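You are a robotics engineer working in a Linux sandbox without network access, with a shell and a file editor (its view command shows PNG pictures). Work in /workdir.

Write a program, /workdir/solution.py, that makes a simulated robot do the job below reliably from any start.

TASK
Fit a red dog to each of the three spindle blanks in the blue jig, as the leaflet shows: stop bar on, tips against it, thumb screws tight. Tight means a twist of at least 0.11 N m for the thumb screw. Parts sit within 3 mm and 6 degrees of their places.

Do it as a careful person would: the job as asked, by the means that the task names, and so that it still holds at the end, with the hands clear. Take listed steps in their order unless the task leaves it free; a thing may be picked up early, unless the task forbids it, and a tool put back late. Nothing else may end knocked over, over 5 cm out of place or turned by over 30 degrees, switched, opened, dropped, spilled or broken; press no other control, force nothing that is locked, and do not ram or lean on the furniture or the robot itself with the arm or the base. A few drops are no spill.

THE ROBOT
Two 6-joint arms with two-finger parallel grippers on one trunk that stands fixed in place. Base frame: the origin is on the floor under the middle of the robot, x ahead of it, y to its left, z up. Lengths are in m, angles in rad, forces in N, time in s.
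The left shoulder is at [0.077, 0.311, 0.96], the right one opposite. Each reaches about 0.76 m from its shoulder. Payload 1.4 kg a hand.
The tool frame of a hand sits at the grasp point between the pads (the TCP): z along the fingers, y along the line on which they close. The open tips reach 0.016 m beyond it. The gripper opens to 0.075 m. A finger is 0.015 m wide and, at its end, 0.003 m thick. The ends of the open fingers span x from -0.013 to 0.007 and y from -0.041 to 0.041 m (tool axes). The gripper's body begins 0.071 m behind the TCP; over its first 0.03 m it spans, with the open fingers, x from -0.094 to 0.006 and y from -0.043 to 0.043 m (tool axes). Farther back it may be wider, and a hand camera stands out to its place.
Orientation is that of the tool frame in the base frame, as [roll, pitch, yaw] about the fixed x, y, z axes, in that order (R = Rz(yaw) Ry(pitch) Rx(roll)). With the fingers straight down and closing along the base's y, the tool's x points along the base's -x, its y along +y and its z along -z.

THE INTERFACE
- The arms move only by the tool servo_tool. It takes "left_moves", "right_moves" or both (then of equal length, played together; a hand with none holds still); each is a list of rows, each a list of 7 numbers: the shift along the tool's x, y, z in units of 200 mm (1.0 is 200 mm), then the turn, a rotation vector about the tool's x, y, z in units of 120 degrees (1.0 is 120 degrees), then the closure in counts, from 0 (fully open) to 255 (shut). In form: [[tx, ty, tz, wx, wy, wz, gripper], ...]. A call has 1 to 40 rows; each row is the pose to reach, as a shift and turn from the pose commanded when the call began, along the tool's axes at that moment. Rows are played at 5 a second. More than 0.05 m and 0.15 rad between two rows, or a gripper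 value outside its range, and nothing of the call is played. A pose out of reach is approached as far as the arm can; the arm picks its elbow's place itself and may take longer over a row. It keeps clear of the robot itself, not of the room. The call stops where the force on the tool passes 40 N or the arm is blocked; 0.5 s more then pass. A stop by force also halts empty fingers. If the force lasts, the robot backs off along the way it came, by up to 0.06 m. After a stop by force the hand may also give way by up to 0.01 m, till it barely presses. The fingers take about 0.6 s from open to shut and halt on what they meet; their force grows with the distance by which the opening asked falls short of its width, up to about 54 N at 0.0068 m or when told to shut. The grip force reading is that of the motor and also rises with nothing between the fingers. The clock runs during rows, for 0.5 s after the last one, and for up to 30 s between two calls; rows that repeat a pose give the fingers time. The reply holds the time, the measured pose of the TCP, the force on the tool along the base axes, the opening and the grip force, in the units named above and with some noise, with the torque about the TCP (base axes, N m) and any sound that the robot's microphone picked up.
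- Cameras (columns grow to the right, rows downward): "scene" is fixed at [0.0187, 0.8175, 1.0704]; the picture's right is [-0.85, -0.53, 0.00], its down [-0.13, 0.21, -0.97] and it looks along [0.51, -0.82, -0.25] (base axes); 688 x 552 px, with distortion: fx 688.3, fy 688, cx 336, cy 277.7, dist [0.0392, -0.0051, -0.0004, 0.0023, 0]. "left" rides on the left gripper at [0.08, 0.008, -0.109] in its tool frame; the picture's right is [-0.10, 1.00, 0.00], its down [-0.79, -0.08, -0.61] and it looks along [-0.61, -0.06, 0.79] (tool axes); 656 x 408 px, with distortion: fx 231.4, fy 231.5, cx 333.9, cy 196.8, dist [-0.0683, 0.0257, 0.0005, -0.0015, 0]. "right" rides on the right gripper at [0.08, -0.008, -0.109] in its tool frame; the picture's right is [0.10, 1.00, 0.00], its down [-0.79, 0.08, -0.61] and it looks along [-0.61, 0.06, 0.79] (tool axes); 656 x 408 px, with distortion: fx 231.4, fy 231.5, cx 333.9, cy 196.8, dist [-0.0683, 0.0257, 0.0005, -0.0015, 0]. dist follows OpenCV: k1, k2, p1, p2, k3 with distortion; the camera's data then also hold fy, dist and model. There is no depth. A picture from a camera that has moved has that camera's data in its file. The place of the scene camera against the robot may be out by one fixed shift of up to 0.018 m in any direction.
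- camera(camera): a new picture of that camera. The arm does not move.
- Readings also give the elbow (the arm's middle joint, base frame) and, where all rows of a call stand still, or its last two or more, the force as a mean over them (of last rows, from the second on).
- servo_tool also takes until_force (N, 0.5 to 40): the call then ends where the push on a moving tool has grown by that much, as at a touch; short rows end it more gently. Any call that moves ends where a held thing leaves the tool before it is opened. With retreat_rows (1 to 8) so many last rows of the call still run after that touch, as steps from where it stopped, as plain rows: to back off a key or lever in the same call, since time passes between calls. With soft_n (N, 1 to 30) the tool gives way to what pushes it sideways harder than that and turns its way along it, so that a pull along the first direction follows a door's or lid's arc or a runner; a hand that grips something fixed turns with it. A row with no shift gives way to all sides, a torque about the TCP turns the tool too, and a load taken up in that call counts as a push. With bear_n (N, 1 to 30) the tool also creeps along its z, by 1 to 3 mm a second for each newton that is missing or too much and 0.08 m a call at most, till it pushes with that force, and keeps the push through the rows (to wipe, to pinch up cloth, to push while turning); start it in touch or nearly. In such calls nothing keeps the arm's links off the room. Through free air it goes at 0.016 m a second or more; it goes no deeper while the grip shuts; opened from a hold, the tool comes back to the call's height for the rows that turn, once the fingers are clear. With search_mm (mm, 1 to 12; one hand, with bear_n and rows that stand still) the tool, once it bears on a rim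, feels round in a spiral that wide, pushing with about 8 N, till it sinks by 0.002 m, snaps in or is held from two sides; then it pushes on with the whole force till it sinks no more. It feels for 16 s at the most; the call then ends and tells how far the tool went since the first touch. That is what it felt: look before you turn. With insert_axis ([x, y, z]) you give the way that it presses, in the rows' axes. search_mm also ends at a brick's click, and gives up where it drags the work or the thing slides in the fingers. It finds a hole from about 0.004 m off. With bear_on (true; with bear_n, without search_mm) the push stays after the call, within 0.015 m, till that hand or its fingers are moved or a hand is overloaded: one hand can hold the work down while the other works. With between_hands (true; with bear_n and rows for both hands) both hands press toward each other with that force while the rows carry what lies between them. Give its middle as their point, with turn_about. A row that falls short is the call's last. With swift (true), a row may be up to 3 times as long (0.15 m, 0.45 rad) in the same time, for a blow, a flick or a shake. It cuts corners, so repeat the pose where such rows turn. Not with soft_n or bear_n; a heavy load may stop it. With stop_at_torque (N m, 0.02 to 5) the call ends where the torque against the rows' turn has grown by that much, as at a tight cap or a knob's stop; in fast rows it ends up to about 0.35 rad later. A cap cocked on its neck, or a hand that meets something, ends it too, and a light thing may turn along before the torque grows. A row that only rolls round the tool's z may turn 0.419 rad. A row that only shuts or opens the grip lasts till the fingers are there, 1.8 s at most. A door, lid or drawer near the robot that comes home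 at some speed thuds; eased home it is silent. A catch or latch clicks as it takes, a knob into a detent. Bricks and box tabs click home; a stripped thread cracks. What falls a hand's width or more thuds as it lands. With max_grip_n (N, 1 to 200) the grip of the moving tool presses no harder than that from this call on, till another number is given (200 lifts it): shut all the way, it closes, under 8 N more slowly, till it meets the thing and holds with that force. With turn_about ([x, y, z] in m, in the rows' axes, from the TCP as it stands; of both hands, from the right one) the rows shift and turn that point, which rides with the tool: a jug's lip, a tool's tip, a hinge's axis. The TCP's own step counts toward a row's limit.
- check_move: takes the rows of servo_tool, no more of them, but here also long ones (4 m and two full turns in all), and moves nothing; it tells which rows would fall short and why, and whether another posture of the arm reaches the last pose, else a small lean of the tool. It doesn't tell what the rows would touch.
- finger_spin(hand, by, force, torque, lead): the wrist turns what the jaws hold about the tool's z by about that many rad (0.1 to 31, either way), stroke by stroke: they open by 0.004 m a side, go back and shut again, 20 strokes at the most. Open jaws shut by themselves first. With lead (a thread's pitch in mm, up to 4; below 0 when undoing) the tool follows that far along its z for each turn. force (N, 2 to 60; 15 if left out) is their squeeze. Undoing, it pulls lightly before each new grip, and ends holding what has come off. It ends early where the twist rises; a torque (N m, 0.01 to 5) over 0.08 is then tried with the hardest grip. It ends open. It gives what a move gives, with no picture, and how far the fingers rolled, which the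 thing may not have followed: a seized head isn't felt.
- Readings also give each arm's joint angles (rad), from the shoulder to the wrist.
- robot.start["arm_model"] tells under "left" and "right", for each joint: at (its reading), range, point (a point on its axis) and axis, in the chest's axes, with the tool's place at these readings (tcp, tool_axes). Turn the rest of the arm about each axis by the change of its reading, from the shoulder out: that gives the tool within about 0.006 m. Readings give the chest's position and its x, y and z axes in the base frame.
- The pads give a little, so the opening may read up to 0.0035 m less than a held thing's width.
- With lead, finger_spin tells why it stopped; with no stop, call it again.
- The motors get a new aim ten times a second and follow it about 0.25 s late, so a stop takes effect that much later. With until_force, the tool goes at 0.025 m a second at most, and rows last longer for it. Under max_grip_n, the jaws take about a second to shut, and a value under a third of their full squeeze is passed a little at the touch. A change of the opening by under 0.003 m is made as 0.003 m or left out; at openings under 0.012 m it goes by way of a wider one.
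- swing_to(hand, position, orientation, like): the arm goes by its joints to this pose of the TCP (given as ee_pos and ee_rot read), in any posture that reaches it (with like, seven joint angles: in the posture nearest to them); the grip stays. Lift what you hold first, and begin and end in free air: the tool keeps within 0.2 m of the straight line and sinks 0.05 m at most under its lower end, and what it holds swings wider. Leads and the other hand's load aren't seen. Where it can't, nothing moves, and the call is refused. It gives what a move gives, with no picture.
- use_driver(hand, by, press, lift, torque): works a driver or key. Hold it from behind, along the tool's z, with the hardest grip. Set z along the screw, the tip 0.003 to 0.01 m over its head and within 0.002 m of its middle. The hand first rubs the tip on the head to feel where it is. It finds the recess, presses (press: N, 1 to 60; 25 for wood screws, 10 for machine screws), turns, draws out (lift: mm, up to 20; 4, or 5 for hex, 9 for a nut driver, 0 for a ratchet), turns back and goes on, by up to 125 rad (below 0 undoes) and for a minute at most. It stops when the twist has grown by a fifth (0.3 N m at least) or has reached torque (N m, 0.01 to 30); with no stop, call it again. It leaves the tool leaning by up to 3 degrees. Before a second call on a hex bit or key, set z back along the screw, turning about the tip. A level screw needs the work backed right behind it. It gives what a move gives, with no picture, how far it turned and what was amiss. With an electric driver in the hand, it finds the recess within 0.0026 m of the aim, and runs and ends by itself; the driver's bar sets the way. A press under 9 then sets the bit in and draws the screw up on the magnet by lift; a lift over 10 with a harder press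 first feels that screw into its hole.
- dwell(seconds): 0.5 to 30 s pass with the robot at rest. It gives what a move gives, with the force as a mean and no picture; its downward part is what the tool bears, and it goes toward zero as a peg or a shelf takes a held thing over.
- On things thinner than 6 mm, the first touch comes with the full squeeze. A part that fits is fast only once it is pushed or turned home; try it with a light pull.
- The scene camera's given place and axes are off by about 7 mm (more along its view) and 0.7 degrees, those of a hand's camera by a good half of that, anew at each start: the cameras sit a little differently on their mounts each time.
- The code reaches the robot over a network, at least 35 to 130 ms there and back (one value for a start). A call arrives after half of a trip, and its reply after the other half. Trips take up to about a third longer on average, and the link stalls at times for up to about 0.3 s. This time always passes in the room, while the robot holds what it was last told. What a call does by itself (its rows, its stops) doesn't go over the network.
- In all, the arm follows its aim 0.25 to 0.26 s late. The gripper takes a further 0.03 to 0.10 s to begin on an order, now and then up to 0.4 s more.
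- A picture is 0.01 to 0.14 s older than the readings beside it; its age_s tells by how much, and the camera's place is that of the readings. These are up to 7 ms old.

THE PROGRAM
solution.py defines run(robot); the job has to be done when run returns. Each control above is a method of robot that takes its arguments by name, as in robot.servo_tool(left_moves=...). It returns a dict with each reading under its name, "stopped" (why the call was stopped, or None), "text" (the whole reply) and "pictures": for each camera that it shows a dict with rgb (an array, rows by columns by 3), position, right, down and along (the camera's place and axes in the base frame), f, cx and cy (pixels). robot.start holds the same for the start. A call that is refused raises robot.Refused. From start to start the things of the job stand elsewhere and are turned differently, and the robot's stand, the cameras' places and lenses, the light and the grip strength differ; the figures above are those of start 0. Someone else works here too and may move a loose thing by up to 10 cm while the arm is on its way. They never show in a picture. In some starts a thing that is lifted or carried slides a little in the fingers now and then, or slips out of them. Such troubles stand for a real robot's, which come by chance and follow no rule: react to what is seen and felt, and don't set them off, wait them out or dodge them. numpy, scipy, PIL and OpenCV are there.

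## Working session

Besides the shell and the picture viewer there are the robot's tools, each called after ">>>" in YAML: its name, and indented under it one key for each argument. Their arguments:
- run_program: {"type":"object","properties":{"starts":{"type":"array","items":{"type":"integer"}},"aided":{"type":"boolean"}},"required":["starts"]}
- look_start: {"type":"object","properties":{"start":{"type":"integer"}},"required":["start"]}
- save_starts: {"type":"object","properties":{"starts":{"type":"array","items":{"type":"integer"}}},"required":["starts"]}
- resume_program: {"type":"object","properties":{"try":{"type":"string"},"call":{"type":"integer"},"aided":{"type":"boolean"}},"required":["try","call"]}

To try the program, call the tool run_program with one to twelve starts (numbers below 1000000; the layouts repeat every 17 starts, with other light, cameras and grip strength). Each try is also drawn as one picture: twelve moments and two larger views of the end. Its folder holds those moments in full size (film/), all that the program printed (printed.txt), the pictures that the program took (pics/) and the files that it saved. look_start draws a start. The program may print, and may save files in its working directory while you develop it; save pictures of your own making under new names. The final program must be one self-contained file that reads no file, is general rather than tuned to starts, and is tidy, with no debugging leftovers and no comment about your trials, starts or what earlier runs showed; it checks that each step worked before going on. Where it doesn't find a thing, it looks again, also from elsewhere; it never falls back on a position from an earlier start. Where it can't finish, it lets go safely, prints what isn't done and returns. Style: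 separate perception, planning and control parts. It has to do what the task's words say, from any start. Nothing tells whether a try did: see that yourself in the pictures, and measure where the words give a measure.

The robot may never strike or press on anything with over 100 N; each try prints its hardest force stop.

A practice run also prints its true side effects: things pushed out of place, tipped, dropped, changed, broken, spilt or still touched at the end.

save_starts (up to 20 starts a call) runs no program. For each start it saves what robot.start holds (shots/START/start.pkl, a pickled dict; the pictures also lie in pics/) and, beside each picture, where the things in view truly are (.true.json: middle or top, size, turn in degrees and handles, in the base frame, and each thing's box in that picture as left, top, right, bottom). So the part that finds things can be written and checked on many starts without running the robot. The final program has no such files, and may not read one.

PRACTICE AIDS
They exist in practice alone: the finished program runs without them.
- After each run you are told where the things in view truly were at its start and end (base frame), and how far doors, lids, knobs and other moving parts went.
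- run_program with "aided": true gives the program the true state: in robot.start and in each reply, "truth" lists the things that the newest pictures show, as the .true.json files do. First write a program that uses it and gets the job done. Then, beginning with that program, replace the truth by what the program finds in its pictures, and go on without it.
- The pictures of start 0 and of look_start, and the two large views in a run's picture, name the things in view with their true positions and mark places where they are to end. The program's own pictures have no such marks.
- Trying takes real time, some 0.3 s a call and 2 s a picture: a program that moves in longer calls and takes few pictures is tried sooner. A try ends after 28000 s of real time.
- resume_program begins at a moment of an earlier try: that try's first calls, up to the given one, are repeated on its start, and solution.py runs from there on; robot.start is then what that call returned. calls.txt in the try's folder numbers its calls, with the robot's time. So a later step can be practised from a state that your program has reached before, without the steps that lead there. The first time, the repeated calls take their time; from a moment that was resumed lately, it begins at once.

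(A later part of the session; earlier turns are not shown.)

```bash
cd /workdir && cat src/55_grips.py
```

```text
# ======================================================================================
# Planning: grips and places
# ======================================================================================

@dataclass
class Grips:
    """Ways to hold a part: tool poses in the part's frame, widths, costs and the points held."""
    poses: np.ndarray
    widths: np.ndarray
    costs: np.ndarray
    points: np.ndarray = None


def grips_around(*spots, is_round=False):
    """Grips from all sides at (point, closing axis, width, depths, cost) spots, given in mm.

    A depth tells how far beyond the TCP the point lies; the deeper in the jaws, the better.
    On a round part, grips that differ only by a roll about its z are left out.
    """
    rows = []
    for point, axis, width, depths, cost in spots:
        point = np.array(point) * MM
        frame = shift(point) @ turn(np.cross(Y, axis), 90 * DEG)
        flips = [0] if is_round and not axis[2] else [0, np.pi]
        angles = [0] if is_round and axis[2] else np.arange(0, 360, 6) * DEG
        for depth, flip, angle in itertools.product(depths, flips, angles):
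            pad = np.array([min(0.35 * depth - 2, 2), 0, depth]) * MM
            rows.append((frame @ turn(Y, angle) @ turn(Z, flip) @ shift(-pad), width * MM,
                         cost + 0.008 * (depth ** 2 - min(depths) ** 2), point))
    return Grips(*map(np.array, zip(*rows)))


SCREW_TIP = HEAD_HEIGHT / 2 - SCREW_LENGTH
GRIPS = {
    'bar': grips_around(*[((0, y, 0), axis, width, (6, 10, 15), abs(y) / 30)
                          for y in (0, 15, -15, 35, -35) for axis, width in ((X, 16), (Z, 22))]),
    'dog': grips_around(((0, 0, 2), X, 11.8, (3, 5, 7, 10, 13), 0),
                        ((0, 0, 0), Y, 24.2, (6, 9, 12), 2), ((0, 0, 13), Y, 14.1, (9, 12), 1.5)),
    'blank': grips_around(*[((0, 0, z), Y, 8, (5, 8, 11, 13), abs(z) / 50)
                            for z in (-40, -25, -13, -10, -7, -4, -1, 15, 32)],
                          ((0, 0, 59), Y, 11.6, (7, 11), 1.5), is_round=True),
    'screw': grips_around(((0, 0, 0), Y, 2 * HEAD_RADIUS, (5, 7, 9, 11, 13), 0),
                          *[((0, 0, z), Y, 5, (10, 13), 2) for z in (-17, -23)],
                          ((0, 0, -12), Y, 10.4, (8, 11, 13), 2),
                          ((0, 0, -11.8), Z, SCREW_LENGTH, (9, 12), 3),
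                          ((0, 0, -2.2), Z, COLLAR_END, [20.5], 4), is_round=True)}

# The turns after which a part looks and fits the same.
ROLLS = turn(Z, np.arange(0, 360, 6) * DEG)
SYMMETRIES = {'bar': turn(np.array([0 * X, X, Y, Z]), np.pi), 'dog': ROLLS[::30],
              'blank': ROLLS, 'screw': ROLLS}

# A part that the jaws meet askew comes square with them as they shut: turns that it may take.
SKEWS = {'bar': grid([0], (-25, -17, -9, 0, 9, 17, 25), np.arange(-48, 49, 12)) * DEG,
         'dog': grid([0], [-12, 0, 12], [-20, -10, 0, 10, 20]) * DEG,
         'blank': np.zeros((1, 3)), 'screw': np.zeros((1, 3))}


def hand_samples():
    """Points on the shut hand, densest at the tips, and their travel per metre of opening."""
    points = skin_of(hand_things(np.eye(4), 0))
    spread = skin_of(hand_things(np.eye(4), 1)) - points
    spacing = np.select([points[:, 2] > -0.012, points[:, 2] > -0.04], [0.003, 0.007], 0.014)
    cells = np.c_[(points / spacing[:, None]).round(), spread[:, 1], spacing]
    corners = ConvexHull(points + 0.02 * spread).vertices
    kept = np.union1d(np.unique(cells, axis=0, return_index=True)[1], corners)
    return points[kept], spread[kept]


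HAND_POINTS, HAND_SPREAD = hand_samples()
HAND_ALLOWANCE = 0.04 * np.maximum(norm(HAND_POINTS, axis=1) - 0.02, 0)
HAND_CORNERS = ConvexHull(HAND_POINTS + 0.02 * HAND_SPREAD).vertices
GRAZING, LEAST_ROOM, AMPLE_ROOM = -1.5 * MM, 1.0 * MM, 4 * MM
SIDE_ROOM = 4.5 * MM  # between an open jaw and the part
TOUCH = 0.6 * MM  # by which a fingertip may come down onto what lies under the part
HOVER = 0.03  # from a part to where the hand begins its way to it


def hand_rooms(tools, gaps, obstacles):
    """The clearance of a hand at each of some tool poses, with an opening for each."""
    local = HAND_POINTS + gaps[:, None, None] * HAND_SPREAD
    points = carry_all(tools, local) + TOUCH * Z
    rooms = distances(points.reshape(-1, 3), obstacles, 0.015).reshape(len(tools), -1)
    return (rooms - HAND_ALLOWANCE).min(1)


def way_out(tools):
    """The direction nearest to straight up in which open jaws can leave a part."""
    closing = tools[..., :3, 1]
    return unit(Z - closing * closing[..., 2:])


def posture_costs(chain, tools):
    """What speaks against tool poses: infinite where the arm cannot take them over the table."""
    if len(tools) > 200:
        return np.concatenate([posture_costs(chain, half) for half in np.array_split(tools, 2)])
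    lowest = (tools[..., 2, :3] @ (HAND_POINTS + 0.02 * HAND_SPREAD)[HAND_CORNERS].T).min(-1)
    usable = (tools[..., 2, 2] < -0.35) & (lowest + tools[..., 2, 3] > TABLE_TOP)
    room = np.full(usable.shape, -1.0)
    room[usable] = chain.room(chain.joints(tools[usable]))
    flatness = 1 + tools[..., 2, 2]
    costs = 4 * np.maximum(0.35 - room, 0) + 0.6 * flatness + 8 * np.maximum(flatness - 0.47, 0)
    return np.where(room > JOINT_MARGIN / 2, costs, np.inf)


def roomiest(paths, gaps, costs, obstacles, needed=LEAST_ROOM):
    """Of some paths of an open hand, with their costs, the best one and its cost with clearance."""
    best, least = None, np.inf
    order = np.argsort(costs)[:min(np.isfinite(costs).sum(), 24)]
    for batch in np.array_split(order, [2, 8]):
        batch = batch[costs[batch] < least]
        rooms = np.full(len(batch), AMPLE_ROOM)
        for stage in range(paths.shape[1]):
            fit = rooms > needed
            if fit.any():
                rooms[fit] = np.minimum(rooms[fit], hand_rooms(
                    paths[batch[fit], stage], gaps[batch[fit]], obstacles))
        for k, room in zip(batch, rooms):
            total = costs[k] + 2 * ((AMPLE_ROOM - room) / (3 * MM)) ** 2 + 6 * (room < LEAST_ROOM)
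            if room > needed and total < least:
                best, least = k, total
    return best, least


def with_ways_out(tools):
    """Each tool pose, and poses on the way out from it."""
    steps = np.array([0, 0.3, 0.6, 1])[:, None] * HOVER * way_out(tools)[:, None]
    return shift(steps) @ tools[:, None]


class Options:
    """For each grip a lower bound of its cost, which becomes exact when its best way is sought."""

    def __init__(self, costs):
        self.costs, self.bounds, self.ways = costs, costs.min(1), {}

    def best(self, number):
        """The best way for a grip, or None if it has none."""
        if number not in self.ways:
            self.ways[number], self.bounds[number] = self.find_best(number)
        return self.ways[number]


class Pickups(Options):
    """The ways in which an arm can take up a part, unlike some that were tried in vain."""

    def __init__(self, chain, part, obstacles, tried=()):
        self.chain, self.part, self.obstacles = chain, part, obstacles
        self.grips, skews = GRIPS[part.kind], SKEWS[part.kind]
        pivots = shift(self.grips.points)[:, None]
        turns = ROLLS if part.kind in ROUND else turn(skews)
        self.tools = part.pose @ pivots @ turns @ (inv(pivots) @ self.grips.poses[:, None])
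        slope = np.abs(self.tools[..., 2, 1])
        self.askew = (np.where(slope < 0.72, 1.5 * slope ** 2, np.inf)
                      + 6 * np.sum(skews ** 2, axis=1) + 2 * norm(skews, axis=1))
        for tool in tried:
            unlike = norm((self.tools[..., :3, 1:] - tool[:3, 1:]) * [1.2, 1.2, 30], axis=(-2, -1))
            self.askew += 1.5 * np.exp(-(unlike / 0.7) ** 2)
        super().__init__(posture_costs(chain, self.tools) + self.askew)

    def find_best(self, number):
        """Tool pose and opening of the best way to take a grip, and the cost."""
        usable = np.isfinite(self.costs[number])
        tools = self.tools[number, usable]
        local = carry(self.part.pose, SKINS[self.part.kind][0]) - tools[:, None, :3, 3]
        x, y, z = np.moveaxis(local @ tools[:, :3, :3], -1, 0)
        between = (z < 0.017) & (x < 0.008) & (x > 0.9 * z - 0.021)
        low, high = np.where(between, y, 1).min(1), np.where(between, y, -1).max(1)
        tools, widths = tools @ shift((low + high)[:, None] / 2 * Y), high - low
        fouled = np.any((z < -0.055) & (x < 0.015), axis=1) | (widths < 0)
        if len(SKEWS[self.part.kind]) == 1:
            fouled |= np.abs(widths - self.grips.widths[number]) > MM
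        costs = posture_costs(self.chain, np.array([tools, shift(0.05 * Z) @ tools])).max(0)
        costs = np.where(fouled, np.inf, costs + self.askew[number, usable])
        tools, gaps = np.r_[tools, tools], np.r_[widths + 2 * SIDE_ROOM, widths + SIDE_ROOM]
        costs = np.where(gaps < WIDE_OPEN, np.r_[costs, costs + 1], np.inf)
        k, cost = roomiest(with_ways_out(tools), gaps, costs, self.obstacles, GRAZING)
        return None if k is None else (tools[k], gaps[k]), cost


@dataclass
class Place:
    """Where a part is to go: its poses on the way in, from hovering to home.

    The part may be let go as much as drop above its home. It counts as being there within
    the leeway: an angle, a distance across its own z and one along it.
    """
    kind: str
    way: np.ndarray
    grip_costs: object = None
    drop: float = 0.0
    leeway: tuple = (4 * DEG, 1.8 * MM, 1.8 * MM)

    @property
    def pose(self):
        return self.way[-1]

    def home(self, pose):
        """Of the home poses that the part's symmetry makes alike, the one nearest to a pose."""
        if self.kind in ROUND:
            local = inv(self.pose) @ pose
            roll = np.arctan2(local[1, 0] - local[0, 1], local[0, 0] + local[1, 1])
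            return self.pose @ turn(Z, roll)
        homes = self.pose @ SYMMETRIES[self.kind]
        return homes[np.argmin(norm(twist_between(homes, pose)[:, :3], axis=1))]

    def holds(self, part):
        """Whether a part is in this place, within the leeway."""
        error = twist_between(np.eye(4), inv(self.home(part.pose)) @ part.pose)
        return all(norm(piece) < most for piece, most in zip(np.split(error, [3, 5]), self.leeway))


class Deliveries(Options):
    """The ways in which an arm can bring a part to a place, for each of some grips."""

    def __init__(self, chain, place, grips, obstacles, may_drop=False):
        self.place, self.grips, self.obstacles = place, grips, obstacles
        self.drop = place.drop if may_drop else 0.0
        self.alike = place.way @ SYMMETRIES[place.kind][:, None]
        tools = shift([0 * Z, self.drop * Z]) @ self.alike[:, [0, -1]] @ grips.poses[:, None, None]
        holding = place.grip_costs(grips) if place.grip_costs else 0
        super().__init__(posture_costs(chain, tools).max(-1) + np.reshape(holding, (-1, 1)))

    def find_best(self, number):
        """The part's poses on the best way in with a grip, and the cost."""
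        tools = self.alike @ self.grips.poses[number]
        releases = shift(self.drop * Z) @ tools[:, -1]
        paths = np.concatenate([with_ways_out(releases), tools[:, :-1]], 1)
        gaps = np.full(len(tools), self.grips.widths[number] + SIDE_ROOM)
        k, cost = roomiest(paths, gaps, self.costs[number], self.obstacles)
        return None if k is None else self.alike[k], cost


@dataclass
class Transfer:
    """How to take a part: tool pose, opening, the expected hold, and where it is to go."""
    tool: np.ndarray
    opening: float
    grip: np.ndarray
    width: float
    place: Place
    cost: float


def best_transfer(pickups, deliveries, limit=np.inf):
    """The best grip that both takes a part up and brings it to a place, if there is one."""
    grips, best = pickups.grips, None

    def cost(number=slice(None)):
        return grips.costs[number] + pickups.bounds[number] + deliveries.bounds[number]

    for number in np.argsort(cost())[:300]:
        if cost(number) >= limit:
            break
        deliveries.best(number)
        if cost(number) < limit and pickups.best(number) and cost(number) < limit:
            best = Transfer(*pickups.best(number), grips.poses[number], grips.widths[number],
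                            deliveries.place, cost(number))
            limit = best.cost - 0.1
    return best


# How a part may be set down to be taken anew: as it is let go, as it comes to rest, and the cost.
RESTS = {'bar': [(0 * X, 0 * X, 0), (90 * DEG * X, 90 * DEG * X, 4)],
         'dog': [(90 * DEG * Y, 90 * DEG * Y, 0), (DOG_ON_EDGE * X, DOG_ON_EDGE * X, 0.5)],
         'blank': [(89 * DEG * Y, 89 * DEG * Y, 0)],
         'screw': [(70 * DEG * Y, 70 * DEG * Y, 0), (90 * DEG * Y, 90 * DEG * Y, 1),
                   (112 * DEG * Y, 90 * DEG * Y, 3)]}
REGRIP_COST = 3.0


def free_spots(chain, part, obstacles):
    """Two spots on the table, within easy reach, with room for a part and a hand."""
    spots = grid(np.arange(0.34, 0.6, 0.02), np.arange(-0.54, 0.55, 0.02), [TABLE_TOP + 0.008])
    room = distances(spots, [thing for thing in obstacles if thing is not FURNITURE], 0.15)
    costs = (20 * np.abs(norm((spots - chain.base[:3, 3])[:, :2], axis=1) - 0.36)
             + 40 * np.maximum(part.shape.size + 0.06 - room, 0)
             + 2 * norm(spots - part.middle, axis=1))
    costs[room < part.shape.size + 0.015] = np.inf
    first = spots[costs.argmin()]
    costs[norm(spots - first, axis=1) < 0.1] = np.inf
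    return first, spots[costs.argmin()]


def on_table(kind, spot, attitude):
    """The pose of a part that touches the table at a spot."""
    lowest = carry(attitude, SKINS[kind][0])[:, 2].min()
    return shift([*spot[:2], TABLE_TOP - lowest]) @ attitude


def rests(chain, part, obstacles):
    """Poses in which a part may be let go, the poses in which it then lies, and the costs."""
    for notch in free_notches(obstacles) if part.kind == 'blank' else ():
        yield notch, notch, -1
    for spot, yaw, (*attitudes, cost) in itertools.product(
            free_spots(chain, part, obstacles), np.arange(0, 360, 45) * DEG, RESTS[part.kind]):
        yield *(on_table(part.kind, spot, turn(Z, yaw) @ turn(spin)) for spin in attitudes), cost


def staging_places(chains, part, deliveries, obstacles, limit=np.inf):
    """Places from which a part can be taken anew, with their costs, the best first."""
    places = []
    for chain, onward in zip(chains, deliveries):
        if np.isfinite(onward.bounds.min()):
            for let_go, at_rest, cost in rests(chain, part, obstacles):
                pickups = Pickups(chain, part.at(at_rest), obstacles)
                second = best_transfer(pickups, onward, limit - cost)
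                places.append((cost + REGRIP_COST + (second.cost if second else 3 * REGRIP_COST),
                               Place(part.kind, lowering(let_go, 30), drop=6 * MM)))
    return sorted(places, key=lambda entry: entry[0])


def upright_releases(chain, load, obstacles):
    """Places at which an upright hand can let its load go just above the table, however it lies."""
    reach = skin_of([load] + hand_things(np.eye(4), 0))[:, 2].max() + 3 * MM
    yaws = np.arange(0, 360, 60) * DEG
    for spot, yaw in itertools.product(free_spots(chain, load, obstacles), yaws):
        tool = shift([*spot[:2], TABLE_TOP + reach]) @ turn(Z, yaw) @ FINGERS_DOWN
        yield Place(load.kind, lowering(tool @ load.pose, 30))


def plan_transfer(chains, part, place, obstacles, tried):
    """The arm and the transfer that bring a part to a place, or to a spot for a better grip."""
    grips, best, limit = GRIPS[part.kind], None, np.inf
    pickups = [Pickups(chain, part, obstacles, tried) for chain in chains]
    deliveries = [Deliveries(chain, place, grips, obstacles) for chain in chains]
    for k in range(len(chains)):
        transfer = best_transfer(pickups[k], deliveries[k], limit)
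        if transfer:
            best, limit = (k, transfer), transfer.cost
    if limit < REGRIP_COST + 3:
        return best
    for cost, aside in staging_places(chains, part, deliveries, obstacles, limit):
        for k, chain in enumerate(chains):
            if cost + 1 < limit and np.isfinite(pickups[k].bounds.min()):
                ways_aside = Deliveries(chain, aside, grips, obstacles)
                first = best_transfer(pickups[k], ways_aside, limit - cost)
                if first:
                    best, limit = (k, first), first.cost + cost - 0.3
    if best is None:
        raise Setback('there is no way to grip the %s' % part.kind)
    return best


def lowering(pose, *heights):
    """A way straight down to a pose, by way of some heights (mm) above it."""
    return shift(np.array(heights + (0,))[:, None] * MM * Z) @ pose


def bar_place(jig):
    """Over both pins, down on their block."""
    home = jig.pose @ shift(np.array([0, PIN_Y, PIN_BLOCK_TOP + 11]) * MM) @ turn(Z, 90 * DEG)
    return Place('bar', lowering(home, 48, 35), drop=8 * MM)


def dog_place(jig, slot):
    """Tail down in a slot, with the bore in line with the notches."""
    home = jig.pose @ shift(np.array([slot, 0, BORE_HEIGHT]) * MM) @ turn(Z, 90 * DEG)
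    return Place('dog', lowering(home, 54, 41), drop=12 * MM)


def blank_pose(jig, slot, short):
    """The pose of a blank whose tip is some mm short of the bar."""
    middle = np.array([slot, PIN_Y - 8 - BLANK_LENGTH / 2 - short, BLANK_HEIGHT]) * MM
    return jig.pose @ shift(middle) @ turn(X, 90 * DEG)


def blank_place(jig, slot):
    """In the notches and through the dog; the last of the way is left to a push."""

    def between_plates(grips):
        """A grip between the notched plates, if possible."""
        return np.where(np.abs(grips.poses[:, 2, 3] - 0.01) < 0.03, 0, 2)

    way = np.r_[lowering(blank_pose(jig, slot, 31), 25), [blank_pose(jig, slot, 7)]]
    return Place('blank', way, between_plates, leeway=(3 * DEG, 2.5 * MM, 11 * MM))


def plan_push(chain, home, obstacles):
    """Tool poses that bring shut fingertips from behind to the collar of a blank, and the cost."""
    ahead = -home[:3, 2]
    sideways, forward, face, twist = grid(np.arange(-45, 46, 15), (-12, 0, 12),
                                          (-90, 0, 90), (-15, 0, 15)).T
    upright = (turn(Z, heading(ahead)) @ turn(X, sideways * DEG) @ turn(Y, forward * DEG)
               @ turn(X, np.pi))
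    contact = np.where(face[:, None] == 0, (7, 0, 7), np.outer(-face / 90, 5 * Y) + (-2, 0, 7)) * MM
    tools = (shift(carry(home, BLANK_LENGTH / 2 * MM * Z)) @ upright @ turn(Z, (face + twist) * DEG)
             @ shift(-contact))
    paths = shift([HOVER * Z - 0.026 * ahead, -0.026 * ahead, -0.006 * ahead]) @ tools[:, None]
    costs = posture_costs(chain, paths).max(1) + (np.abs(forward) + np.abs(twist)) / 50
    k, cost = roomiest(paths, np.zeros(len(paths)), costs, obstacles + [Thing('blank', home)])
    return None if k is None else [*paths[k, :2], tools[k]], cost


# Depths (mm) of a screw's tip in its dog: where the thread takes, and where it meets the blank.
SCREW_START, SCREW_END = 7.0, 13.1


def screw_pose(dog, depth):
    """The pose of a screw whose tip is some mm below the top of a dog."""
    return dog.pose @ shift((DOG_TOP - SCREW_TIP - depth) * MM * Z)


def screw_depth(dog, pose):
    """How many mm below the top of a dog the tip of a screw is."""
    return DOG_TOP - carry(inv(dog.pose) @ pose, SCREW_TIP * MM * Z)[2] / MM


def screw_place(dog):
    """Standing in the threaded hole of a dog, not yet turned."""
    def on_head(grips):
        """A grip on the head, and if possible one in which the head does not hide the shank."""
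        hidden = angle_between(carry_all(grips.poses, CAMERA_SEAT[None] * MM)[:, 0], Z) < 24 * DEG
        across_head = np.abs(grips.widths - 2 * HEAD_RADIUS * MM) < 3.5 * MM
        return np.where(across_head, 1.5 * hidden, np.inf)

    return Place('screw', lowering(screw_pose(dog, SCREW_START), 28, 8), on_head,
                 leeway=(9 * DEG, 3.5 * MM, 8 * MM))


TURNING_GAP = 2 * (HEAD_RADIUS * MM + SIDE_ROOM)
LONGEST_STROKE = 24  # in steps of ROLLS


def plan_strokes(chain, dog, obstacles):
    """Tool poses, in a screw's frame, of the best clockwise stroke on its head, and the merit."""
    best, most = None, 0.0
    ends = np.array([screw_pose(dog, depth) for depth in (SCREW_START - 15, SCREW_END + 2)])
    for tilt in np.arange(-48, 49, 8) * DEG:
        grips = ROLLS[::-1] @ turn(Y, np.pi + tilt) @ shift(np.array([0, 0, -8]) * MM)
        tools = ends[:, None] @ grips
        costs = posture_costs(chain, tools).max(0)
        free = costs < 1.0
        if free.any():
            gaps = np.full(free.sum(), TURNING_GAP)
            free[free] = hand_rooms(tools[1, free], gaps, obstacles) > AMPLE_ROOM
        for first in np.nonzero(free)[0]:
            run = (first + np.arange(LONGEST_STROKE + 1)) % len(grips)
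            run = run[np.cumprod(free[run]) > 0]
            merit = (len(run) - 1) * (1 - 0.5 * costs[run].mean()) * (1 - 0.3 * abs(tilt))
            if merit > most:
                best, most = grips[run], merit
    return best, most
```

```bash
cd /workdir && cat src/70_cell.py src/75_handling.py
```

```text
# ======================================================================================
# Control: both arms among the things
# ======================================================================================

def patch(middle, half=0.08, height=0.05):
    """Points spread over a square above the table."""
    return grid(*[np.linspace(-half, half, 5)] * 2, [TABLE_TOP + height]) + np.r_[middle[:2], 0]


class Cell:
    """Moves the arms clear of everything, and keeps the scene up to date with their cameras."""

    def __init__(self, robot):
        self.link = Link(robot)
        self.arms = [Arm(self.link, side) for side in SIDES]
        self.scene = Scene()
        self.unseen = [Thing('unknown', np.eye(4))]

    @property
    def chains(self):
        return [arm.calibration.chain for arm in self.arms]

    def other(self, arm):
        return self.arms[arm is self.arms[0]]

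    def mover(self, arm, extra=()):
        """An arm for the planner, which is to shun the other arm and some extra things."""
        other = self.other(arm)
        shunned = other.things() + list(extra) + ([other.held()] if other.load else [])
        obstacles = self.scene.things + self.unseen + [FURNITURE]
        return Mover(arm.chain, arm.gap, obstacles, shunned, arm.load)

    def travel(self, arm, joints):
        """Takes an arm to a posture along a clear route."""
        route = self.mover(arm).route(arm.joints, joints)
        arm.follow(route[1:])

    def park(self, arm):
        arm.trim = np.eye(4)
        if np.abs(arm.joints - rest_joints(arm.chain)).max() > 0.15:
            self.travel(arm, rest_joints(arm.chain))

    def make_room(self, arm):
        """Parks the other arm; this one goes back first if it bars the way."""
        try:
            self.park(self.other(arm))
        except Setback:
            self.park(arm)
            self.park(self.other(arm))

    def shoot(self, arm):
        return arm.picture(self.other(arm).things())

    def point_camera(self, arm, probes, reach, eyes=(), keep_off=()):
        """Turns a camera on some points, from a side unlike those of some other eyes."""
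        arm.trim = np.eye(4)
        for joints in viewpoints(self.mover(arm, keep_off), arm.calibration.mount, arm.joints,
                                 probes, reach, eyes):
            try:
                route = self.mover(arm).route(arm.joints, joints)
            except Setback:
                continue
            arm.follow(route[1:])
            arm.play([arm.aim])
            return
        raise Setback('no viewpoint for the %s camera' % arm.side)

    def look(self, arm, probes, reach, earlier=()):
        """A picture of some points, from a side unlike those of some earlier shots."""
        self.point_camera(arm, probes, reach, [shot.eye for shot in earlier])
        return self.shoot(arm)

    def wanted(self):
        """How many parts of each kind have to be somewhere on the table."""
        held = [arm.load.kind for arm in self.arms if arm.load]
        return {name: kind.count - held.count(name) for name, kind in PARTS.items()}

    def take_in(self, arm, shot):
        """Looks for the fittings not yet found, and calibrates the cameras on those in view."""
        own = arm.calibration
        own.place(shot)
        for names in (('jig',), BOARDS):
            if names == ('jig',) or len(own.sightings) > 2:
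                self.scene.find_fittings(names, shot)
            for fitting in self.scene.all(*names):
                spread = 0.012 if len(own.sightings) > 3 else 0.06
                sighting = self.scene.sight(shot, fitting, spread)
                if sighting:
                    own.sightings.append(sighting)
                    calibrate([each.calibration for each in self.arms])
                    own.place(shot)

    def survey_with(self, arm):
        """Calibrates one arm and its camera while it looks over its side of the table.

        It looks at its fingers at three openings, for the jig until that is found, at the jig
        from three sides, and then over the rest of its side, again until a board is found there.
        """
        side, shots = np.array([1, arm.chain.sign]), []

        def look_at(middle, half, reach, earlier=()):
            shots.append(self.look(arm, patch(middle, half), reach, earlier))
            return shots[-1]

        for opening, spot in ((0.02, (0.5, 0.1)), (0.045, (0.55, 0.0)), (WIDE_OPEN, (0.5, 0.25))):
            arm.set_opening(opening)
            look_at(spot * side, 0.08, (0.3, 0.4), shots)
        arm.calibration.fit_mount(shots)
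        for shot in list(shots):
            self.take_in(arm, shot)
        for spot in ((0.5, -0.15), (0.45, 0.0), (0.62, 0.15), (0.4, 0.3)):
            if not self.scene.one('jig'):
                self.take_in(arm, look_at(spot * side, 0.08, (0.25, 0.4), shots))
        if not self.scene.one('jig'):
            raise Setback('the jig was not found')
        for _ in range(3):
            self.take_in(arm, look_at(self.scene.one('jig').middle, 0.06, (0.2, 0.3), shots[3:]))
        for spot in ((0.62, 0.25), (0.42, 0.38), (0.36, 0.12)):
            self.take_in(arm, look_at(spot * side, 0.08, (0.22, 0.35)))
        for spot in ((0.5, 0.2), (0.5, 0.35), (0.55, 0.1), (0.4, 0.25)):
            if not self.scene.one(BOARDS[arm.side == 'right']):
                self.take_in(arm, look_at(spot * side, 0.08, (0.22, 0.35), shots[6:]))
        self.park(arm)
        return shots

    def survey(self):
        """Calibrates both arms and finds the things; the topmost parts come last in the scene."""
        shots = [shot for arm in self.arms for shot in self.survey_with(arm)]
        for shot in shots:
            self.arms[SIDES.index(shot.side)].calibration.place(shot)
        self.scene.find_leaflet(shots)
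        self.scene.update(shots, self.wanted())
        self.scene.things.sort(key=lambda thing: thing.middle[2])
        if self.scene.one('leaflet'):
            self.unseen = []
# ======================================================================================
# Control: taking parts up, carrying them and setting them down
# ======================================================================================

# How well a part's pose is known after a close look, in the hand, and just after it was gripped.
INSPECTED = stiffness(1.5 * DEG, 1.2 * MM)
HELD = stiffness(2 * DEG, 2 * MM)
IN_JAWS = stiffness(np.array([3, 12, 3]) * DEG, np.array([2.5, 0.6, 2.5]) * MM)

LIFT = {'bar': 0.035, 'dog': 0.05, 'blank': 0.03, 'screw': 0.035}
HARDEST_GRIP = 200
LOOKING_GAP = 0.06
SEARCH_SPOTS = grid((0.3, 0.46, 0.62), np.arange(-0.45, 0.46, 0.18))


def probes_on(part):
    """A few dozen points of a part that a camera should see."""
    points = part.shape.points
    return carry(part.pose, points[::len(points) // 40])


class Handler(Cell):
    """Moves parts about the cell."""

    def __init__(self, robot):
        super().__init__(robot)
        self.last_seen = SEARCH_SPOTS.mean(0)
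        self.random = np.random.default_rng(0)

    def look_twice(self, probes, reach):
        """Two pictures of some points, from different sides, by the nearer arm."""
        arm = min(self.arms, key=lambda arm: norm(arm.chain.base[:3, 3] - probes.mean(0)))
        self.make_room(arm)
        arm.set_opening(LOOKING_GAP)
        first = self.look(arm, probes, reach)
        return [first, self.look(arm, probes, reach, [first])]

    def search(self, kind):
        """Looks over the table, outward from where a part was last seen, until none is missing."""
        spots = SEARCH_SPOTS + self.random.uniform(-0.03, 0.03, SEARCH_SPOTS.shape)
        for spot in [self.last_seen, *spots[np.argsort(norm(spots - self.last_seen, axis=1))]]:
            if len(self.scene.all(kind)) >= PARTS[kind].count:
                return
            self.scene.note('search', kind, spot)
            with contextlib.suppress(Setback):
                shots = self.look_twice(patch(spot, 0.07, 0.02), (0.18, 0.3))
                self.scene.update(shots, self.wanted())

    def inspect(self, part):
        """Looks closely at a loose part; gives it as it lies now."""
        self.last_seen, kind = part.middle[:2], part.kind
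        shots = self.look_twice(probes_on(part), (0.13, 0.25))
        self.scene.register(shots)
        self.scene.things.remove(part)
        fit = self.scene.recognise(kind, part.pose[:3, 3], shots, [part.pose])
        part = self.scene.adopt(kind, fit)
        self.scene.update(shots, self.wanted())
        if part not in self.scene.things:
            raise Setback('the %s is not where it was' % kind)
        return part

    def take(self, arm, part, transfer):
        """Grips a part, steering by the hand's camera, and lifts it."""
        self.make_room(arm)
        approach, up = inv(part.pose) @ transfer.tool, way_out(transfer.tool)
        arm.trim = np.eye(4)
        self.travel(arm, arm.joints_for(shift(HOVER * up) @ transfer.tool))
        arm.set_opening(transfer.opening)
        for height, move in ((0.4 * HOVER, arm.glide), (0, arm.settle)):
            shot = self.shoot(arm)
            self.scene.locate(shot)
            lost = self.scene.shows(shot, part) and not self.scene.track([shot], part, INSPECTED)
            if lost or norm((part.pose @ approach - transfer.tool)[:3, 3]) > 0.01:
                raise Setback('the %s is not where it was' % part.kind)
            arm.trim_by(shot)
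            move(shift(height * up) @ part.pose @ approach)
        self.scene.note('approach', twist_between(part.pose @ approach, arm.pose))
        if norm((part.pose @ approach - arm.pose)[:3, 3]) > 0.012:
            raise Setback('the hand does not get to the %s' % part.kind)
        arm.set_opening(0, HARDEST_GRIP)
        self.scene.note('gap', arm.gap, transfer.width, twist_between(part.pose @ approach, arm.pose))
        if arm.is_empty or not -5.5 * MM < arm.gap - transfer.width < 2.5 * MM:
            arm.set_opening(max(transfer.opening, arm.gap + SIDE_ROOM))
            raise Setback('the jaws did not meet the %s as planned' % part.kind)
        self.scene.things.remove(part)
        miss = np.clip((inv(arm.pose) @ part.pose @ approach)[:3, 3], -4 * MM, 4 * MM)
        arm.load = part.at(shift(miss * [1, 0, 1]) @ inv(transfer.grip))
        self.lift(arm)

    def lift(self, arm):
        """Lifts the load clear and sees how it is held; a blank is first drawn out of its dog."""
        part = arm.held()
        for dog in self.scene.all('dog') if part.kind == 'blank' else ():
            *aside, along = carry(inv(part.pose), dog.pose[:3, 3])
            draw = along + (BLANK_LENGTH / 2 + 12) * MM
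            if norm(aside) < 5 * MM and 0 < draw < 0.04:
                arm.glide(shift(draw * part.pose[:3, 2]) @ arm.pose, stride=0.003)
        arm.glide(shift(LIFT[part.kind] * Z) @ arm.pose)
        self.check_hold(arm)

    def check_hold(self, arm):
        """Sees how the load lies in the jaws."""
        shot = self.shoot(arm)
        shot.pose, shot.bystanders = arm.calibration.finger_mount, []
        near = np.arange(-6, 7, 1.5) * MM
        poses = turn(Y, np.arange(-24, 25, 6) * DEG) @ arm.load.pose
        guesses = try_poses([shot], arm.load.kind, poses, grid(near, [0], near), [], 1)
        fits = [align([shot], [arm.load.at(pose)], [IN_JAWS], shot_weights=[FIXED])
                for pose in [arm.load.pose] + best_few(guesses, 3, 0.003, 8 * DEG)]
        fit = likeliest(fits, arm.load.pose)
        self.scene.note('hold', [(f.match[0].round(2), f.support[0]) for f in fits], twist_between(arm.load.pose, fit.poses[1]))
        arm.load.pose = fit.poses[1]

    def way_in(self, arm, place):
        """The poses along which the arm can bring its load to a place, if it can."""
        hold = Grips(inv(arm.load.pose)[None], np.array([arm.gap]), np.zeros(1))
        return Deliveries(arm.chain, place, hold, self.scene.things + [FURNITURE], True).best(0)

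    def bring(self, arm, way):
        """Carries the load to the start of its way in."""
        self.make_room(arm)
        arm.trim = np.eye(4)
        self.travel(arm, arm.joints_for(way[0] @ inv(arm.load.pose)))

    def watch(self, arm, way):
        """Has the other camera watch the load on its way in, if it can."""
        helper, tools = self.other(arm), way @ inv(arm.load.pose)
        keep_off = [thing for tool in (tools[1], shift(HOVER * Z) @ tools[0])
                    for thing in arm_things(arm.chain, arm.chain.joints(tool), arm.gap)]
        probes, own_eye = probes_on(arm.load.at(way[1])), (tools[1] @ arm.calibration.mount)[:3, 3]
        if arm.load.kind == 'screw':
            probes = probes[probes[:, 2] < way[1, 2, 3] - HEAD_HEIGHT * MM]
        helper.set_opening(LOOKING_GAP)
        for reach in ((0.12, 0.36), (0.3, 0.48)):
            with contextlib.suppress(Setback):
                self.point_camera(helper, probes, reach, [own_eye], keep_off)
                return

    def both_shots(self, arm):
        """Pictures of both cameras, the arm's own first, placed by the jig."""
        shots = [self.shoot(arm), self.shoot(self.other(arm))]
        for shot in shots:
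            self.scene.locate(shot, [arm.held()] if arm.load else [])
        return shots

    def observe(self, arm, pressing=False):
        """Measures the load against the jig, and steers by that unless pressing bends the hand."""
        shots, trim = self.both_shots(arm), arm.trim
        arm.trim_by(shots[0])
        shots[1].bystanders, part = arm.things(), arm.held()
        slipped = arm.pose @ turn(Y, np.arange(-20, 21, 4) * DEG) @ arm.load.pose
        if not self.scene.track(shots, part, HELD, slipped):
            raise Setback('the %s is not in the hand as expected' % part.kind)
        if pressing:
            arm.trim = trim
        else:
            arm.load.pose = inv(arm.pose) @ part.pose
        return part.pose

    def move_load(self, arm, *poses, stride=0.004, force=0.0):
        """Moves the load, rather than the tool, from pose to pose."""
        arm.glide(*(pose @ inv(arm.load.pose) for pose in poses), stride=stride, force=force)

    def let_go(self, arm):
        """Opens the jaws a little and draws them off the part; gives the part."""
        part = arm.held()
        self.scene.things.append(part)
        self.last_seen, arm.load = part.middle[:2], None
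        arm.set_opening(arm.gap + SIDE_ROOM + MM)
        arm.glide(shift(HOVER * way_out(arm.pose)) @ arm.pose)
        return part

    def set_aside(self, arm, places=()):
        """Lays the load on the table: at the first of some places that it can reach, or anyhow."""
        anyhow = upright_releases(arm.chain, arm.load, self.scene.things)
        for place in itertools.chain(places, anyhow):
            way = self.way_in(arm, place)
            if way is not None:
                self.bring(arm, way)
                tool = way[-1] @ inv(arm.load.pose)
                sunk = TABLE_TOP - skin_of(hand_things(tool, arm.gap))[:, 2].min()
                arm.glide(shift(max(sunk, 0) * Z) @ tool, stride=0.004, force=-Z)
                arm.relax()
                self.let_go(arm).pose = way[-1]
                return
        raise Setback('the %s cannot be laid down' % arm.load.kind)

    def withdraw(self, arm):
        """Gets a hand out from among the things, and takes stock of what it holds."""
        arm.resume_control()
        if arm.load and arm.is_empty:
            self.last_seen, arm.load = arm.pose[:2, 3], None
        if arm.gap < 0.03 and not arm.load and arm.reading('grip_force') > 5:
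            arm.set_opening(arm.gap + SIDE_ROOM)
        for _ in range(3):
            if distances(carry(arm.pose, self.mover(arm).points), self.scene.things + [FURNITURE],
                         HOVER).min() > 0.015:
                break
            if arm.load:
                self.lift(arm)
            else:
                arm.glide(shift(HOVER * way_out(arm.pose)) @ arm.pose)
        if arm.load:
            self.check_hold(arm)
```

```bash
cd /workdir && cat src/80_fitting.py src/90_job.py; ls src dev; cat build.py
```

```text
# ======================================================================================
# Control: fitting the parts into the jig
# ======================================================================================

LEAN = 7 * DEG  # of a part whose tip feels for a hole
DOG_TIP = -DOG_TAIL * MM * Z
TIP_GAP = 1.2 * MM  # the most that may be measured between the bar and a tip that touches it
IN_THREAD = stiffness(1 * DEG, np.array([0.4, 0.4, 2]) * MM)

# Grips (N) and twists (N m) for the screws. A twist counts from the reading of a screw that runs
# freely, which is the joints' friction; the tight one leaves a margin over the 0.11 N m asked for.
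LIGHT_GRIP, FIRM_GRIP, GRIP_STEP = 8, 27, 9
SEATED_TWIST, TIGHT_TWIST = 0.06, 0.16


def raised(pose, height):
    """A pose some mm higher."""
    return shift(height * MM * Z) @ pose


class Fitter(Handler):
    """Seats held parts, pushes the blanks home and tightens the screws.

    Each seat method begins at the start of a way in, with the other camera on it, and ends ready
    to let go.
    """

    def seat_bar(self, arm, way):
        """Lowers the bar over the chamfered pins."""
        entry, bias = raised(way[-1], PIN_TOP - PIN_BLOCK_TOP), np.zeros(3)
        wiggle = [1.5 * sway - 3 * Z for sway in (0 * X, X, Y, -X, -Y, X, Y, -X, -Y, 0 * X)]
        for _ in range(5):
            self.move_load(arm, raised(entry, 18), shift(bias) @ raised(entry, 10))
            self.observe(arm)
            self.move_load(arm, shift(bias) @ raised(entry, -4), stride=0.003)
            arm.push(wiggle, entry[:3, 3])
            miss = self.observe(arm, pressing=True)[:3, 3] - entry[:3, 3]
            self.scene.note('bar miss', miss * 1e3)
            if miss[2] < -3.5 * MM:
                self.move_load(arm, raised(way[-1], -1), force=-2 * Z)
                arm.relax()
                return
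            arm.relax()
            bias[:2] -= 0.3 * miss[:2]
        raise Setback('the bar does not go on the pins')

    def feel_in(self, arm, entry, tip, directions, short, snug):
        """Lands a tip leaning, short of a hole, and drags it on until its low edge has dropped in.

        entry is the part's pose with the tip in the hole's mouth. There is one try for each of
        the directions of the drag; snug is how far off the middle a tip that is in may be.
        """
        mouth = carry(entry, tip)
        for direction in directions:
            leaning = swivel(entry, mouth, LEAN * np.cross(Z, direction))
            leaning = shift(-short * direction) @ leaning
            self.move_load(arm, raised(leaning, 20), raised(leaning, 11))
            self.observe(arm)
            self.move_load(arm, raised(leaning, -1.5), stride=0.003)
            arm.push([drag * direction - 2 * Z for drag in (0, 1, 1.5, 2, 2.5, 3, 3.5, 3.5)],
                     carry(arm.held().pose, tip))
            miss = carry(self.observe(arm, pressing=True), tip) - mouth
            self.scene.note('tip miss', miss * 1e3, direction, list(arm.joints.round(2)))
            depth, aside = -miss[2], norm(miss[:2])
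            if depth > 0.8 * MM and aside < (6 * MM if depth > 3 * MM else snug + 0.4 * depth):
                return
            arm.relax()
        raise Setback('the %s does not find its hole' % arm.load.kind)

    def seat_dog(self, arm, way):
        """Feels the dog's tail into a corner of its slot and lowers it."""
        entry = raised(way[-1], SLOT_TOP - BORE_HEIGHT + DOG_TAIL)
        corners = unit(grid((-1, 1), (-1, 1), [0])) @ self.scene.one('jig').pose[:3, :3].T
        inward = sorted(corners, key=lambda corner: corner @ (entry - arm.chain.base)[:3, 3])
        self.feel_in(arm, entry, DOG_TIP, inward[:2] * 2, 3 * MM, 1.3 * MM)
        self.move_load(arm, raised(entry, -5), raised(way[-1], -1), stride=0.003, force=-2.5 * Z)
        self.scene.note('dog down', twist_between(way[-1], arm.held().pose), arm.reading('force'))
        arm.relax()

    def seat_blank(self, arm, way):
        """Lays the blank in its notches and slides it through the dog."""
        laid, ahead = way[-2], -way[-1][:3, 2]
        self.move_load(arm, raised(laid, 20), raised(laid, 11))
        self.observe(arm)
        self.move_load(arm, raised(laid, -1), stride=0.003, force=-Z)
        self.move_load(arm, way[-1], stride=0.002, force=2 * ahead - 2 * Z)
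        for push in (3, 4, 5, 5):
            self.scene.note('slid', twist_between(way[-1], arm.held().pose), arm.reading('force'))
            if (arm.held().pose - way[-1])[:3, 3] @ ahead > -5 * MM:
                arm.relax()
                return
            arm.push([push * ahead - Z] * 3, arm.pose[:3, 3])
        raise Setback('the blank does not slide through the dog')

    def is_home(self, blank, slot):
        """Sees whether the tip of a blank is against the bar."""
        home = blank_pose(self.scene.one('jig'), slot, 0)
        shots = self.look_twice(probes_on(blank.at(home)), (0.13, 0.25))
        short = self.scene.gauge_along(shots, blank, home, np.arange(-2, 20, 0.25) * MM)
        self.scene.note('short', short)
        if short < TIP_GAP:
            blank.pose = home
        return short < TIP_GAP

    def push_home(self, blank, slot):
        """Pushes a blank by its collar until the tip is against the bar."""
        home = blank_pose(self.scene.one('jig'), slot, 0)
        obstacles = self.scene.others(blank) + [FURNITURE]
        arm, path, _ = min(((arm, *plan_push(arm.calibration.chain, home, obstacles))
                            for arm in self.arms), key=lambda plan: plan[2])
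        if path is None:
            raise Setback('there is no way to push the blank')
        hover, behind, touch = path
        for overtravel in (10, 16, 22):
            self.make_room(arm)
            arm.set_opening(0, LIGHT_GRIP)
            arm.trim = np.eye(4)
            self.travel(arm, arm.joints_for(hover))
            shot = self.shoot(arm)
            self.scene.locate(shot)
            arm.trim_by(shot)
            arm.glide(behind)
            arm.glide(shift(-overtravel * MM * home[:3, 2]) @ touch, stride=0.003)
            self.scene.note('pushed', twist_between(touch, arm.pose), arm.reading('force'))
            arm.glide(behind, hover)
            if self.is_home(blank, slot):
                return
        raise Setback('the blank does not come up to the bar')

    def seat_screw(self, arm, way):
        """Stands the screw in the mouth of the threaded hole."""
        entry = raised(way[-1], SCREW_START)
        inward = unit((arm.chain.base - entry)[:3, 3] * [1, 1, 0])
        directions = turn(Z, np.array([0, 0, 40, -40, 0]) * DEG)[:, :3, :3] @ inward
        self.feel_in(arm, entry, SCREW_TIP * MM * Z, directions, 1.5 * MM, 0.9 * MM)
        self.move_load(arm, raised(entry, -3), way[-1], stride=0.003, force=-2.5 * Z)
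        arm.relax()

    def gauge(self, arm, screw, dog):
        """How deep a screw stands in its dog, in mm; the hand steers by the same picture."""
        shot = self.shoot(arm)
        self.scene.locate(shot)
        arm.trim_by(shot)
        if not self.scene.track([shot], screw, IN_THREAD):
            raise Setback('the screw is not seen in its dog')
        depth = screw_depth(dog, screw.pose)
        screw.pose = screw_pose(dog, depth)
        return depth

    def stroke(self, arm, path, grip, limit=np.inf):
        """Turns a screw along a path and goes back open; gives the twist.

        The stroke ends early where two readings in a row pass a limit.
        """
        arm.set_opening(0, grip)
        twists, done = [], 1
        for leg in np.array_split(path[1:], max(len(path) // 4, 2) if limit < np.inf else 1):
            arm.follow(leg, force=-1.5 * Z)
            twists, done = twists[-1:] + [arm.reading('moment')[2]], done + len(leg)
            if len(twists) == 2 and min(twists) > limit:
                break
        self.scene.note('stroke', grip, done, arm.gap, twists, arm.reading('force'))
        arm.relax()
        arm.set_opening(TURNING_GAP)
        arm.follow(path[:done][::-1])
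        return min(twists)

    def straddle(self, screw, dog):
        """Brings open jaws down around a screw's head; gives the arm and its stroke."""
        obstacles = self.scene.others(screw) + [FURNITURE]
        arm, grips, merit = max(((arm, *plan_strokes(arm.calibration.chain, dog, obstacles))
                                 for arm in self.arms), key=lambda plan: plan[2])
        self.scene.note('strokes', arm.side, merit, len(grips))
        if not merit:
            raise Setback('there is no way to turn the screw')
        self.make_room(arm)
        arm.set_opening(TURNING_GAP)
        arm.trim = np.eye(4)
        self.travel(arm, arm.joints_for(raised(screw.pose @ grips[0], 28)))
        for height in (12, 0):
            self.gauge(arm, screw, dog)
            arm.glide(raised(screw.pose @ grips[0], height))
        return arm, grips

    def tighten(self, screw, dog):
        """Runs a screw in with a light grip, which slips at the seat, then with ever firmer ones.

        It is tight once it is seen to be down on the blank and is felt to bear the twist.
        """
        screw.pose = screw_pose(dog, screw_depth(dog, screw.pose))
        arm, grips = self.straddle(screw, dog)
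        depths, twists, grip = [screw_depth(dog, screw.pose)], [0.0], LIGHT_GRIP
        for _ in range(45):
            path, running = arm.joints_for(screw.pose @ grips), np.median(twists)
            firm = grip > LIGHT_GRIP
            twist = self.stroke(arm, path, grip, running + TIGHT_TWIST if firm else np.inf)
            twists += [] if firm else [twist]
            depths.append(self.gauge(arm, screw, dog))
            self.scene.note('depth', depths[-1])
            near_seat = depths[-1] > SCREW_END - 1.5
            if firm and near_seat and twist > running + TIGHT_TWIST:
                arm.glide(shift(HOVER * way_out(arm.pose)) @ arm.pose)
                return
            if near_seat and twist > running + SEATED_TWIST:
                grip = max(grip + GRIP_STEP, FIRM_GRIP)
            elif not (firm and near_seat):
                stalled = len(depths) > 3 and depths[-1] < depths[-4] + 0.3
                grip = FIRM_GRIP if stalled else LIGHT_GRIP
        raise Setback('the screw does not come tight')
# ======================================================================================
# The job
# ======================================================================================

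ATTEMPTS = 15  # at one step
TIME_LIMIT = 4500  # in seconds of the robot's clock

# A computation that fails on an unusable picture or reading counts as a setback, too.
SETBACKS = (Setback, ArithmeticError, LookupError, ValueError)


class Job(Fitter):
    """Works through the steps of the leaflet, and starts a step over after a setback.

    For the step at hand it counts the setbacks, keeps the tool poses at which a part was taken,
    and counts how often the present hold has failed to seat it (fumbles).
    """

    def __init__(self, robot):
        super().__init__(robot)
        self.done, self.setbacks, self.fumbles = 0, 0, 0
        self.dogs, self.blanks, self.tried = {}, {}, []

    def lying_in(self, place):
        """The loose parts that are at a place already, or nearly."""
        return [part for part in self.scene.loose(place.kind)
                if norm((part.pose - place.pose)[:3, 3]) < 0.025]

    def choose(self, place):
        """The part that was last seen or handled; another one after many setbacks."""
        self.search(place.kind)
        parts = self.lying_in(place) or self.scene.loose(place.kind)
        if not parts:
            raise Setback('no %s was found' % place.kind)
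        return parts[-1 - self.setbacks // 3 % len(parts)]

    def staging(self, arm, place, planned):
        """Places at which to lay the load down for a better grip, a planned one first."""
        yield from planned
        grips, obstacles = GRIPS[place.kind], self.scene.things + [FURNITURE]
        deliveries = [Deliveries(chain, place, grips, obstacles) for chain in self.chains]
        for _, aside in staging_places(self.chains, arm.held(), deliveries, obstacles):
            yield aside

    def put(self, place, seat):
        """Gets a part into a place, by way of the table if it needs another grip, and gives it."""
        for _ in range(5):
            arm, planned = next((arm for arm in self.arms if arm.load), None), []
            if arm is None:
                part = self.inspect(self.choose(place))
                if place.holds(part):
                    return part
                obstacles = self.scene.others(part) + [FURNITURE]
                k, transfer = plan_transfer(self.chains, part, place, obstacles, self.tried)
                arm, planned = self.arms[k], [] if transfer.place is place else [transfer.place]
                self.scene.note('plan', arm.side, transfer.cost, transfer.place is place, pstr(transfer.grip), list(arm.chain.joints(transfer.tool).round(2)))
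                self.tried, self.fumbles = self.tried + [transfer.tool], 0
                self.take(arm, part, transfer)
            way = self.way_in(arm, place) if self.fumbles < 2 else None
            self.fumbles += 1
            if way is None:
                self.scene.note('aside')
                self.set_aside(arm, self.staging(arm, place, planned))
                continue
            self.bring(arm, way)
            self.watch(arm, way)
            seat(arm, way)
            part = self.let_go(arm)
            seen = self.scene.track(self.both_shots(arm), part, HELD, [place.home(part.pose)])
            self.scene.note('confirm', place.kind, seen, twist_between(place.home(part.pose), part.pose))
            if seen and place.holds(part):
                return part
        raise Setback('the %s does not get into its place' % place.kind)

    def fit_bar(self):
        place = bar_place(self.scene.one('jig'))
        bar = self.put(place, self.seat_bar)
        bar.pose, bar.seated = place.home(bar.pose), True

    def fit_dog(self, slot):
        place = dog_place(self.scene.one('jig'), slot)
        dog = self.dogs[slot] = self.put(place, self.seat_dog)
        dog.pose, dog.seated = place.home(dog.pose), True

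    def fit_blank(self, slot):
        place = blank_place(self.scene.one('jig'), slot)
        blank = self.blanks[slot] = self.put(place, self.seat_blank)
        self.push_home(blank, slot)
        blank.seated = True

    def check_tip(self, slot):
        """Makes sure that a blank still lies against the bar before it is clamped."""
        blank = self.blanks[slot]
        blank.seated = blank.seated and self.is_home(blank, slot)
        if not blank.seated:
            self.fit_blank(slot)

    def fit_screw(self, slot):
        screw = self.put(screw_place(self.dogs[slot]), self.seat_screw)
        self.tighten(screw, self.dogs[slot])
        screw.seated = True

    def steps(self):
        """The name of each step, its method and that method's arguments."""
        steps = [('finding the things', self.survey), ('stop bar', self.fit_bar)]
        for stage in ({'dog': self.fit_dog}, {'blank': self.fit_blank},
                      {'tip': self.check_tip, 'thumb screw': self.fit_screw}):
            steps += [(where + ' ' + what, method, slot)
                      for where, slot in zip(('far', 'middle', 'near'), SLOT_X)
                      for what, method in stage.items()]
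        return steps

    def recover(self):
        """Gets both hands clear after a setback, an empty one first."""
        for arm in sorted(self.arms, key=lambda arm: arm.load is not None):
            with contextlib.suppress(*SETBACKS):
                self.withdraw(arm)
                if not arm.load:
                    self.park(arm)

    def work(self):
        """Does the steps in their order; gives the names of those that are not done."""
        steps = self.steps()
        while (self.done < len(steps) and self.setbacks < ATTEMPTS
               and self.link.reply['clock'] < TIME_LIMIT):
            name, method, *arguments = steps[self.done]
            try:
                method(*arguments)
                self.done, self.setbacks, self.tried = self.done + 1, 0, []
                checkpoint(self, name.replace(' ', '_'))
            except SETBACKS as setback:
                print('%s: %s' % (name, setback))
                self.setbacks += 1
                checkpoint(self, 'setback')
                self.recover()
        return [name for name, *_ in steps[self.done:]]

    def stand_back(self):
        """Lays down whatever is still held and takes both hands clear."""
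        for arm in sorted(self.arms, key=lambda arm: arm.load is None) * 2:
            try:
                if arm.load:
                    self.set_aside(arm)
                self.park(arm)
            except SETBACKS:
                self.recover()


def run(robot):
    """Does the job, takes the hands clear and tells what is left undone."""
    job = Job(robot)
    undone = job.work()
    job.stand_back()
    print('Not done: ' + ', '.join(undone) if undone else 'All three dogs are fitted and tight.')
dev:
__pycache__
cam.py
dv.py
ed.py
explore.py
fitblank.py
fitdog.py
fitfing.py
fitjig.py
hooks.py
jigs.pkl
kin.py
kinerr.py
kp.py
lib.py
load.py
models0.py
mont.py
names.py
off.py
resume.txt
summ.py
t1.py
t10.py
t11.py
t12.py
t13.py
t14.py
t15.py
t2.py
t3.py
t4.py
t5.py
t6.py
t7.py
t8.py
t9.py
vis0.py
x_all.py
x_bar.py
x_ctl.py
x_ctl2.py
x_dog.py
x_id.py
x_ins.py
x_kick.py
x_rad.py
x_scr.py
x_scr2.py
x_scr3.py
x_settle.py
x_survey.py
zoom.py

src:
00_head.py
10_geometry.py
20_models.py
30_vision.py
35_calibration.py
40_scene.py
50_paths.py
55_grips.py
60_control.py
70_cell.py
75_handling.py
80_fitting.py
90_job.py
"""dev: concatenates src/*.py; `build.py NAME` appends dev/NAME.py and the dev hooks; `final` strips the notes"""
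import glob, sys, os, re
os.chdir('/workdir')
def source():
    return '\n\n\n'.join(open(f).read().strip('\n') for f in sorted(glob.glob('src/[0-9]*.py')))+'\n'
if __name__=='__main__':
    text=source(); open('dev/lib.py','w').write(text)
    if len(sys.argv)>1:
        if sys.argv[1]!='final':
            text+='\n\n'+open('dev/hooks.py').read()+'\n\n'+open('dev/%s.py'%sys.argv[1]).read()
        else:
            text=re.sub(r'(?m)^ +(self\.(scene\.)?note|checkpoint)\(.*\n','',text)
        open('solution.py','w').write(text)
    print(len(text.splitlines()),'lines')
```

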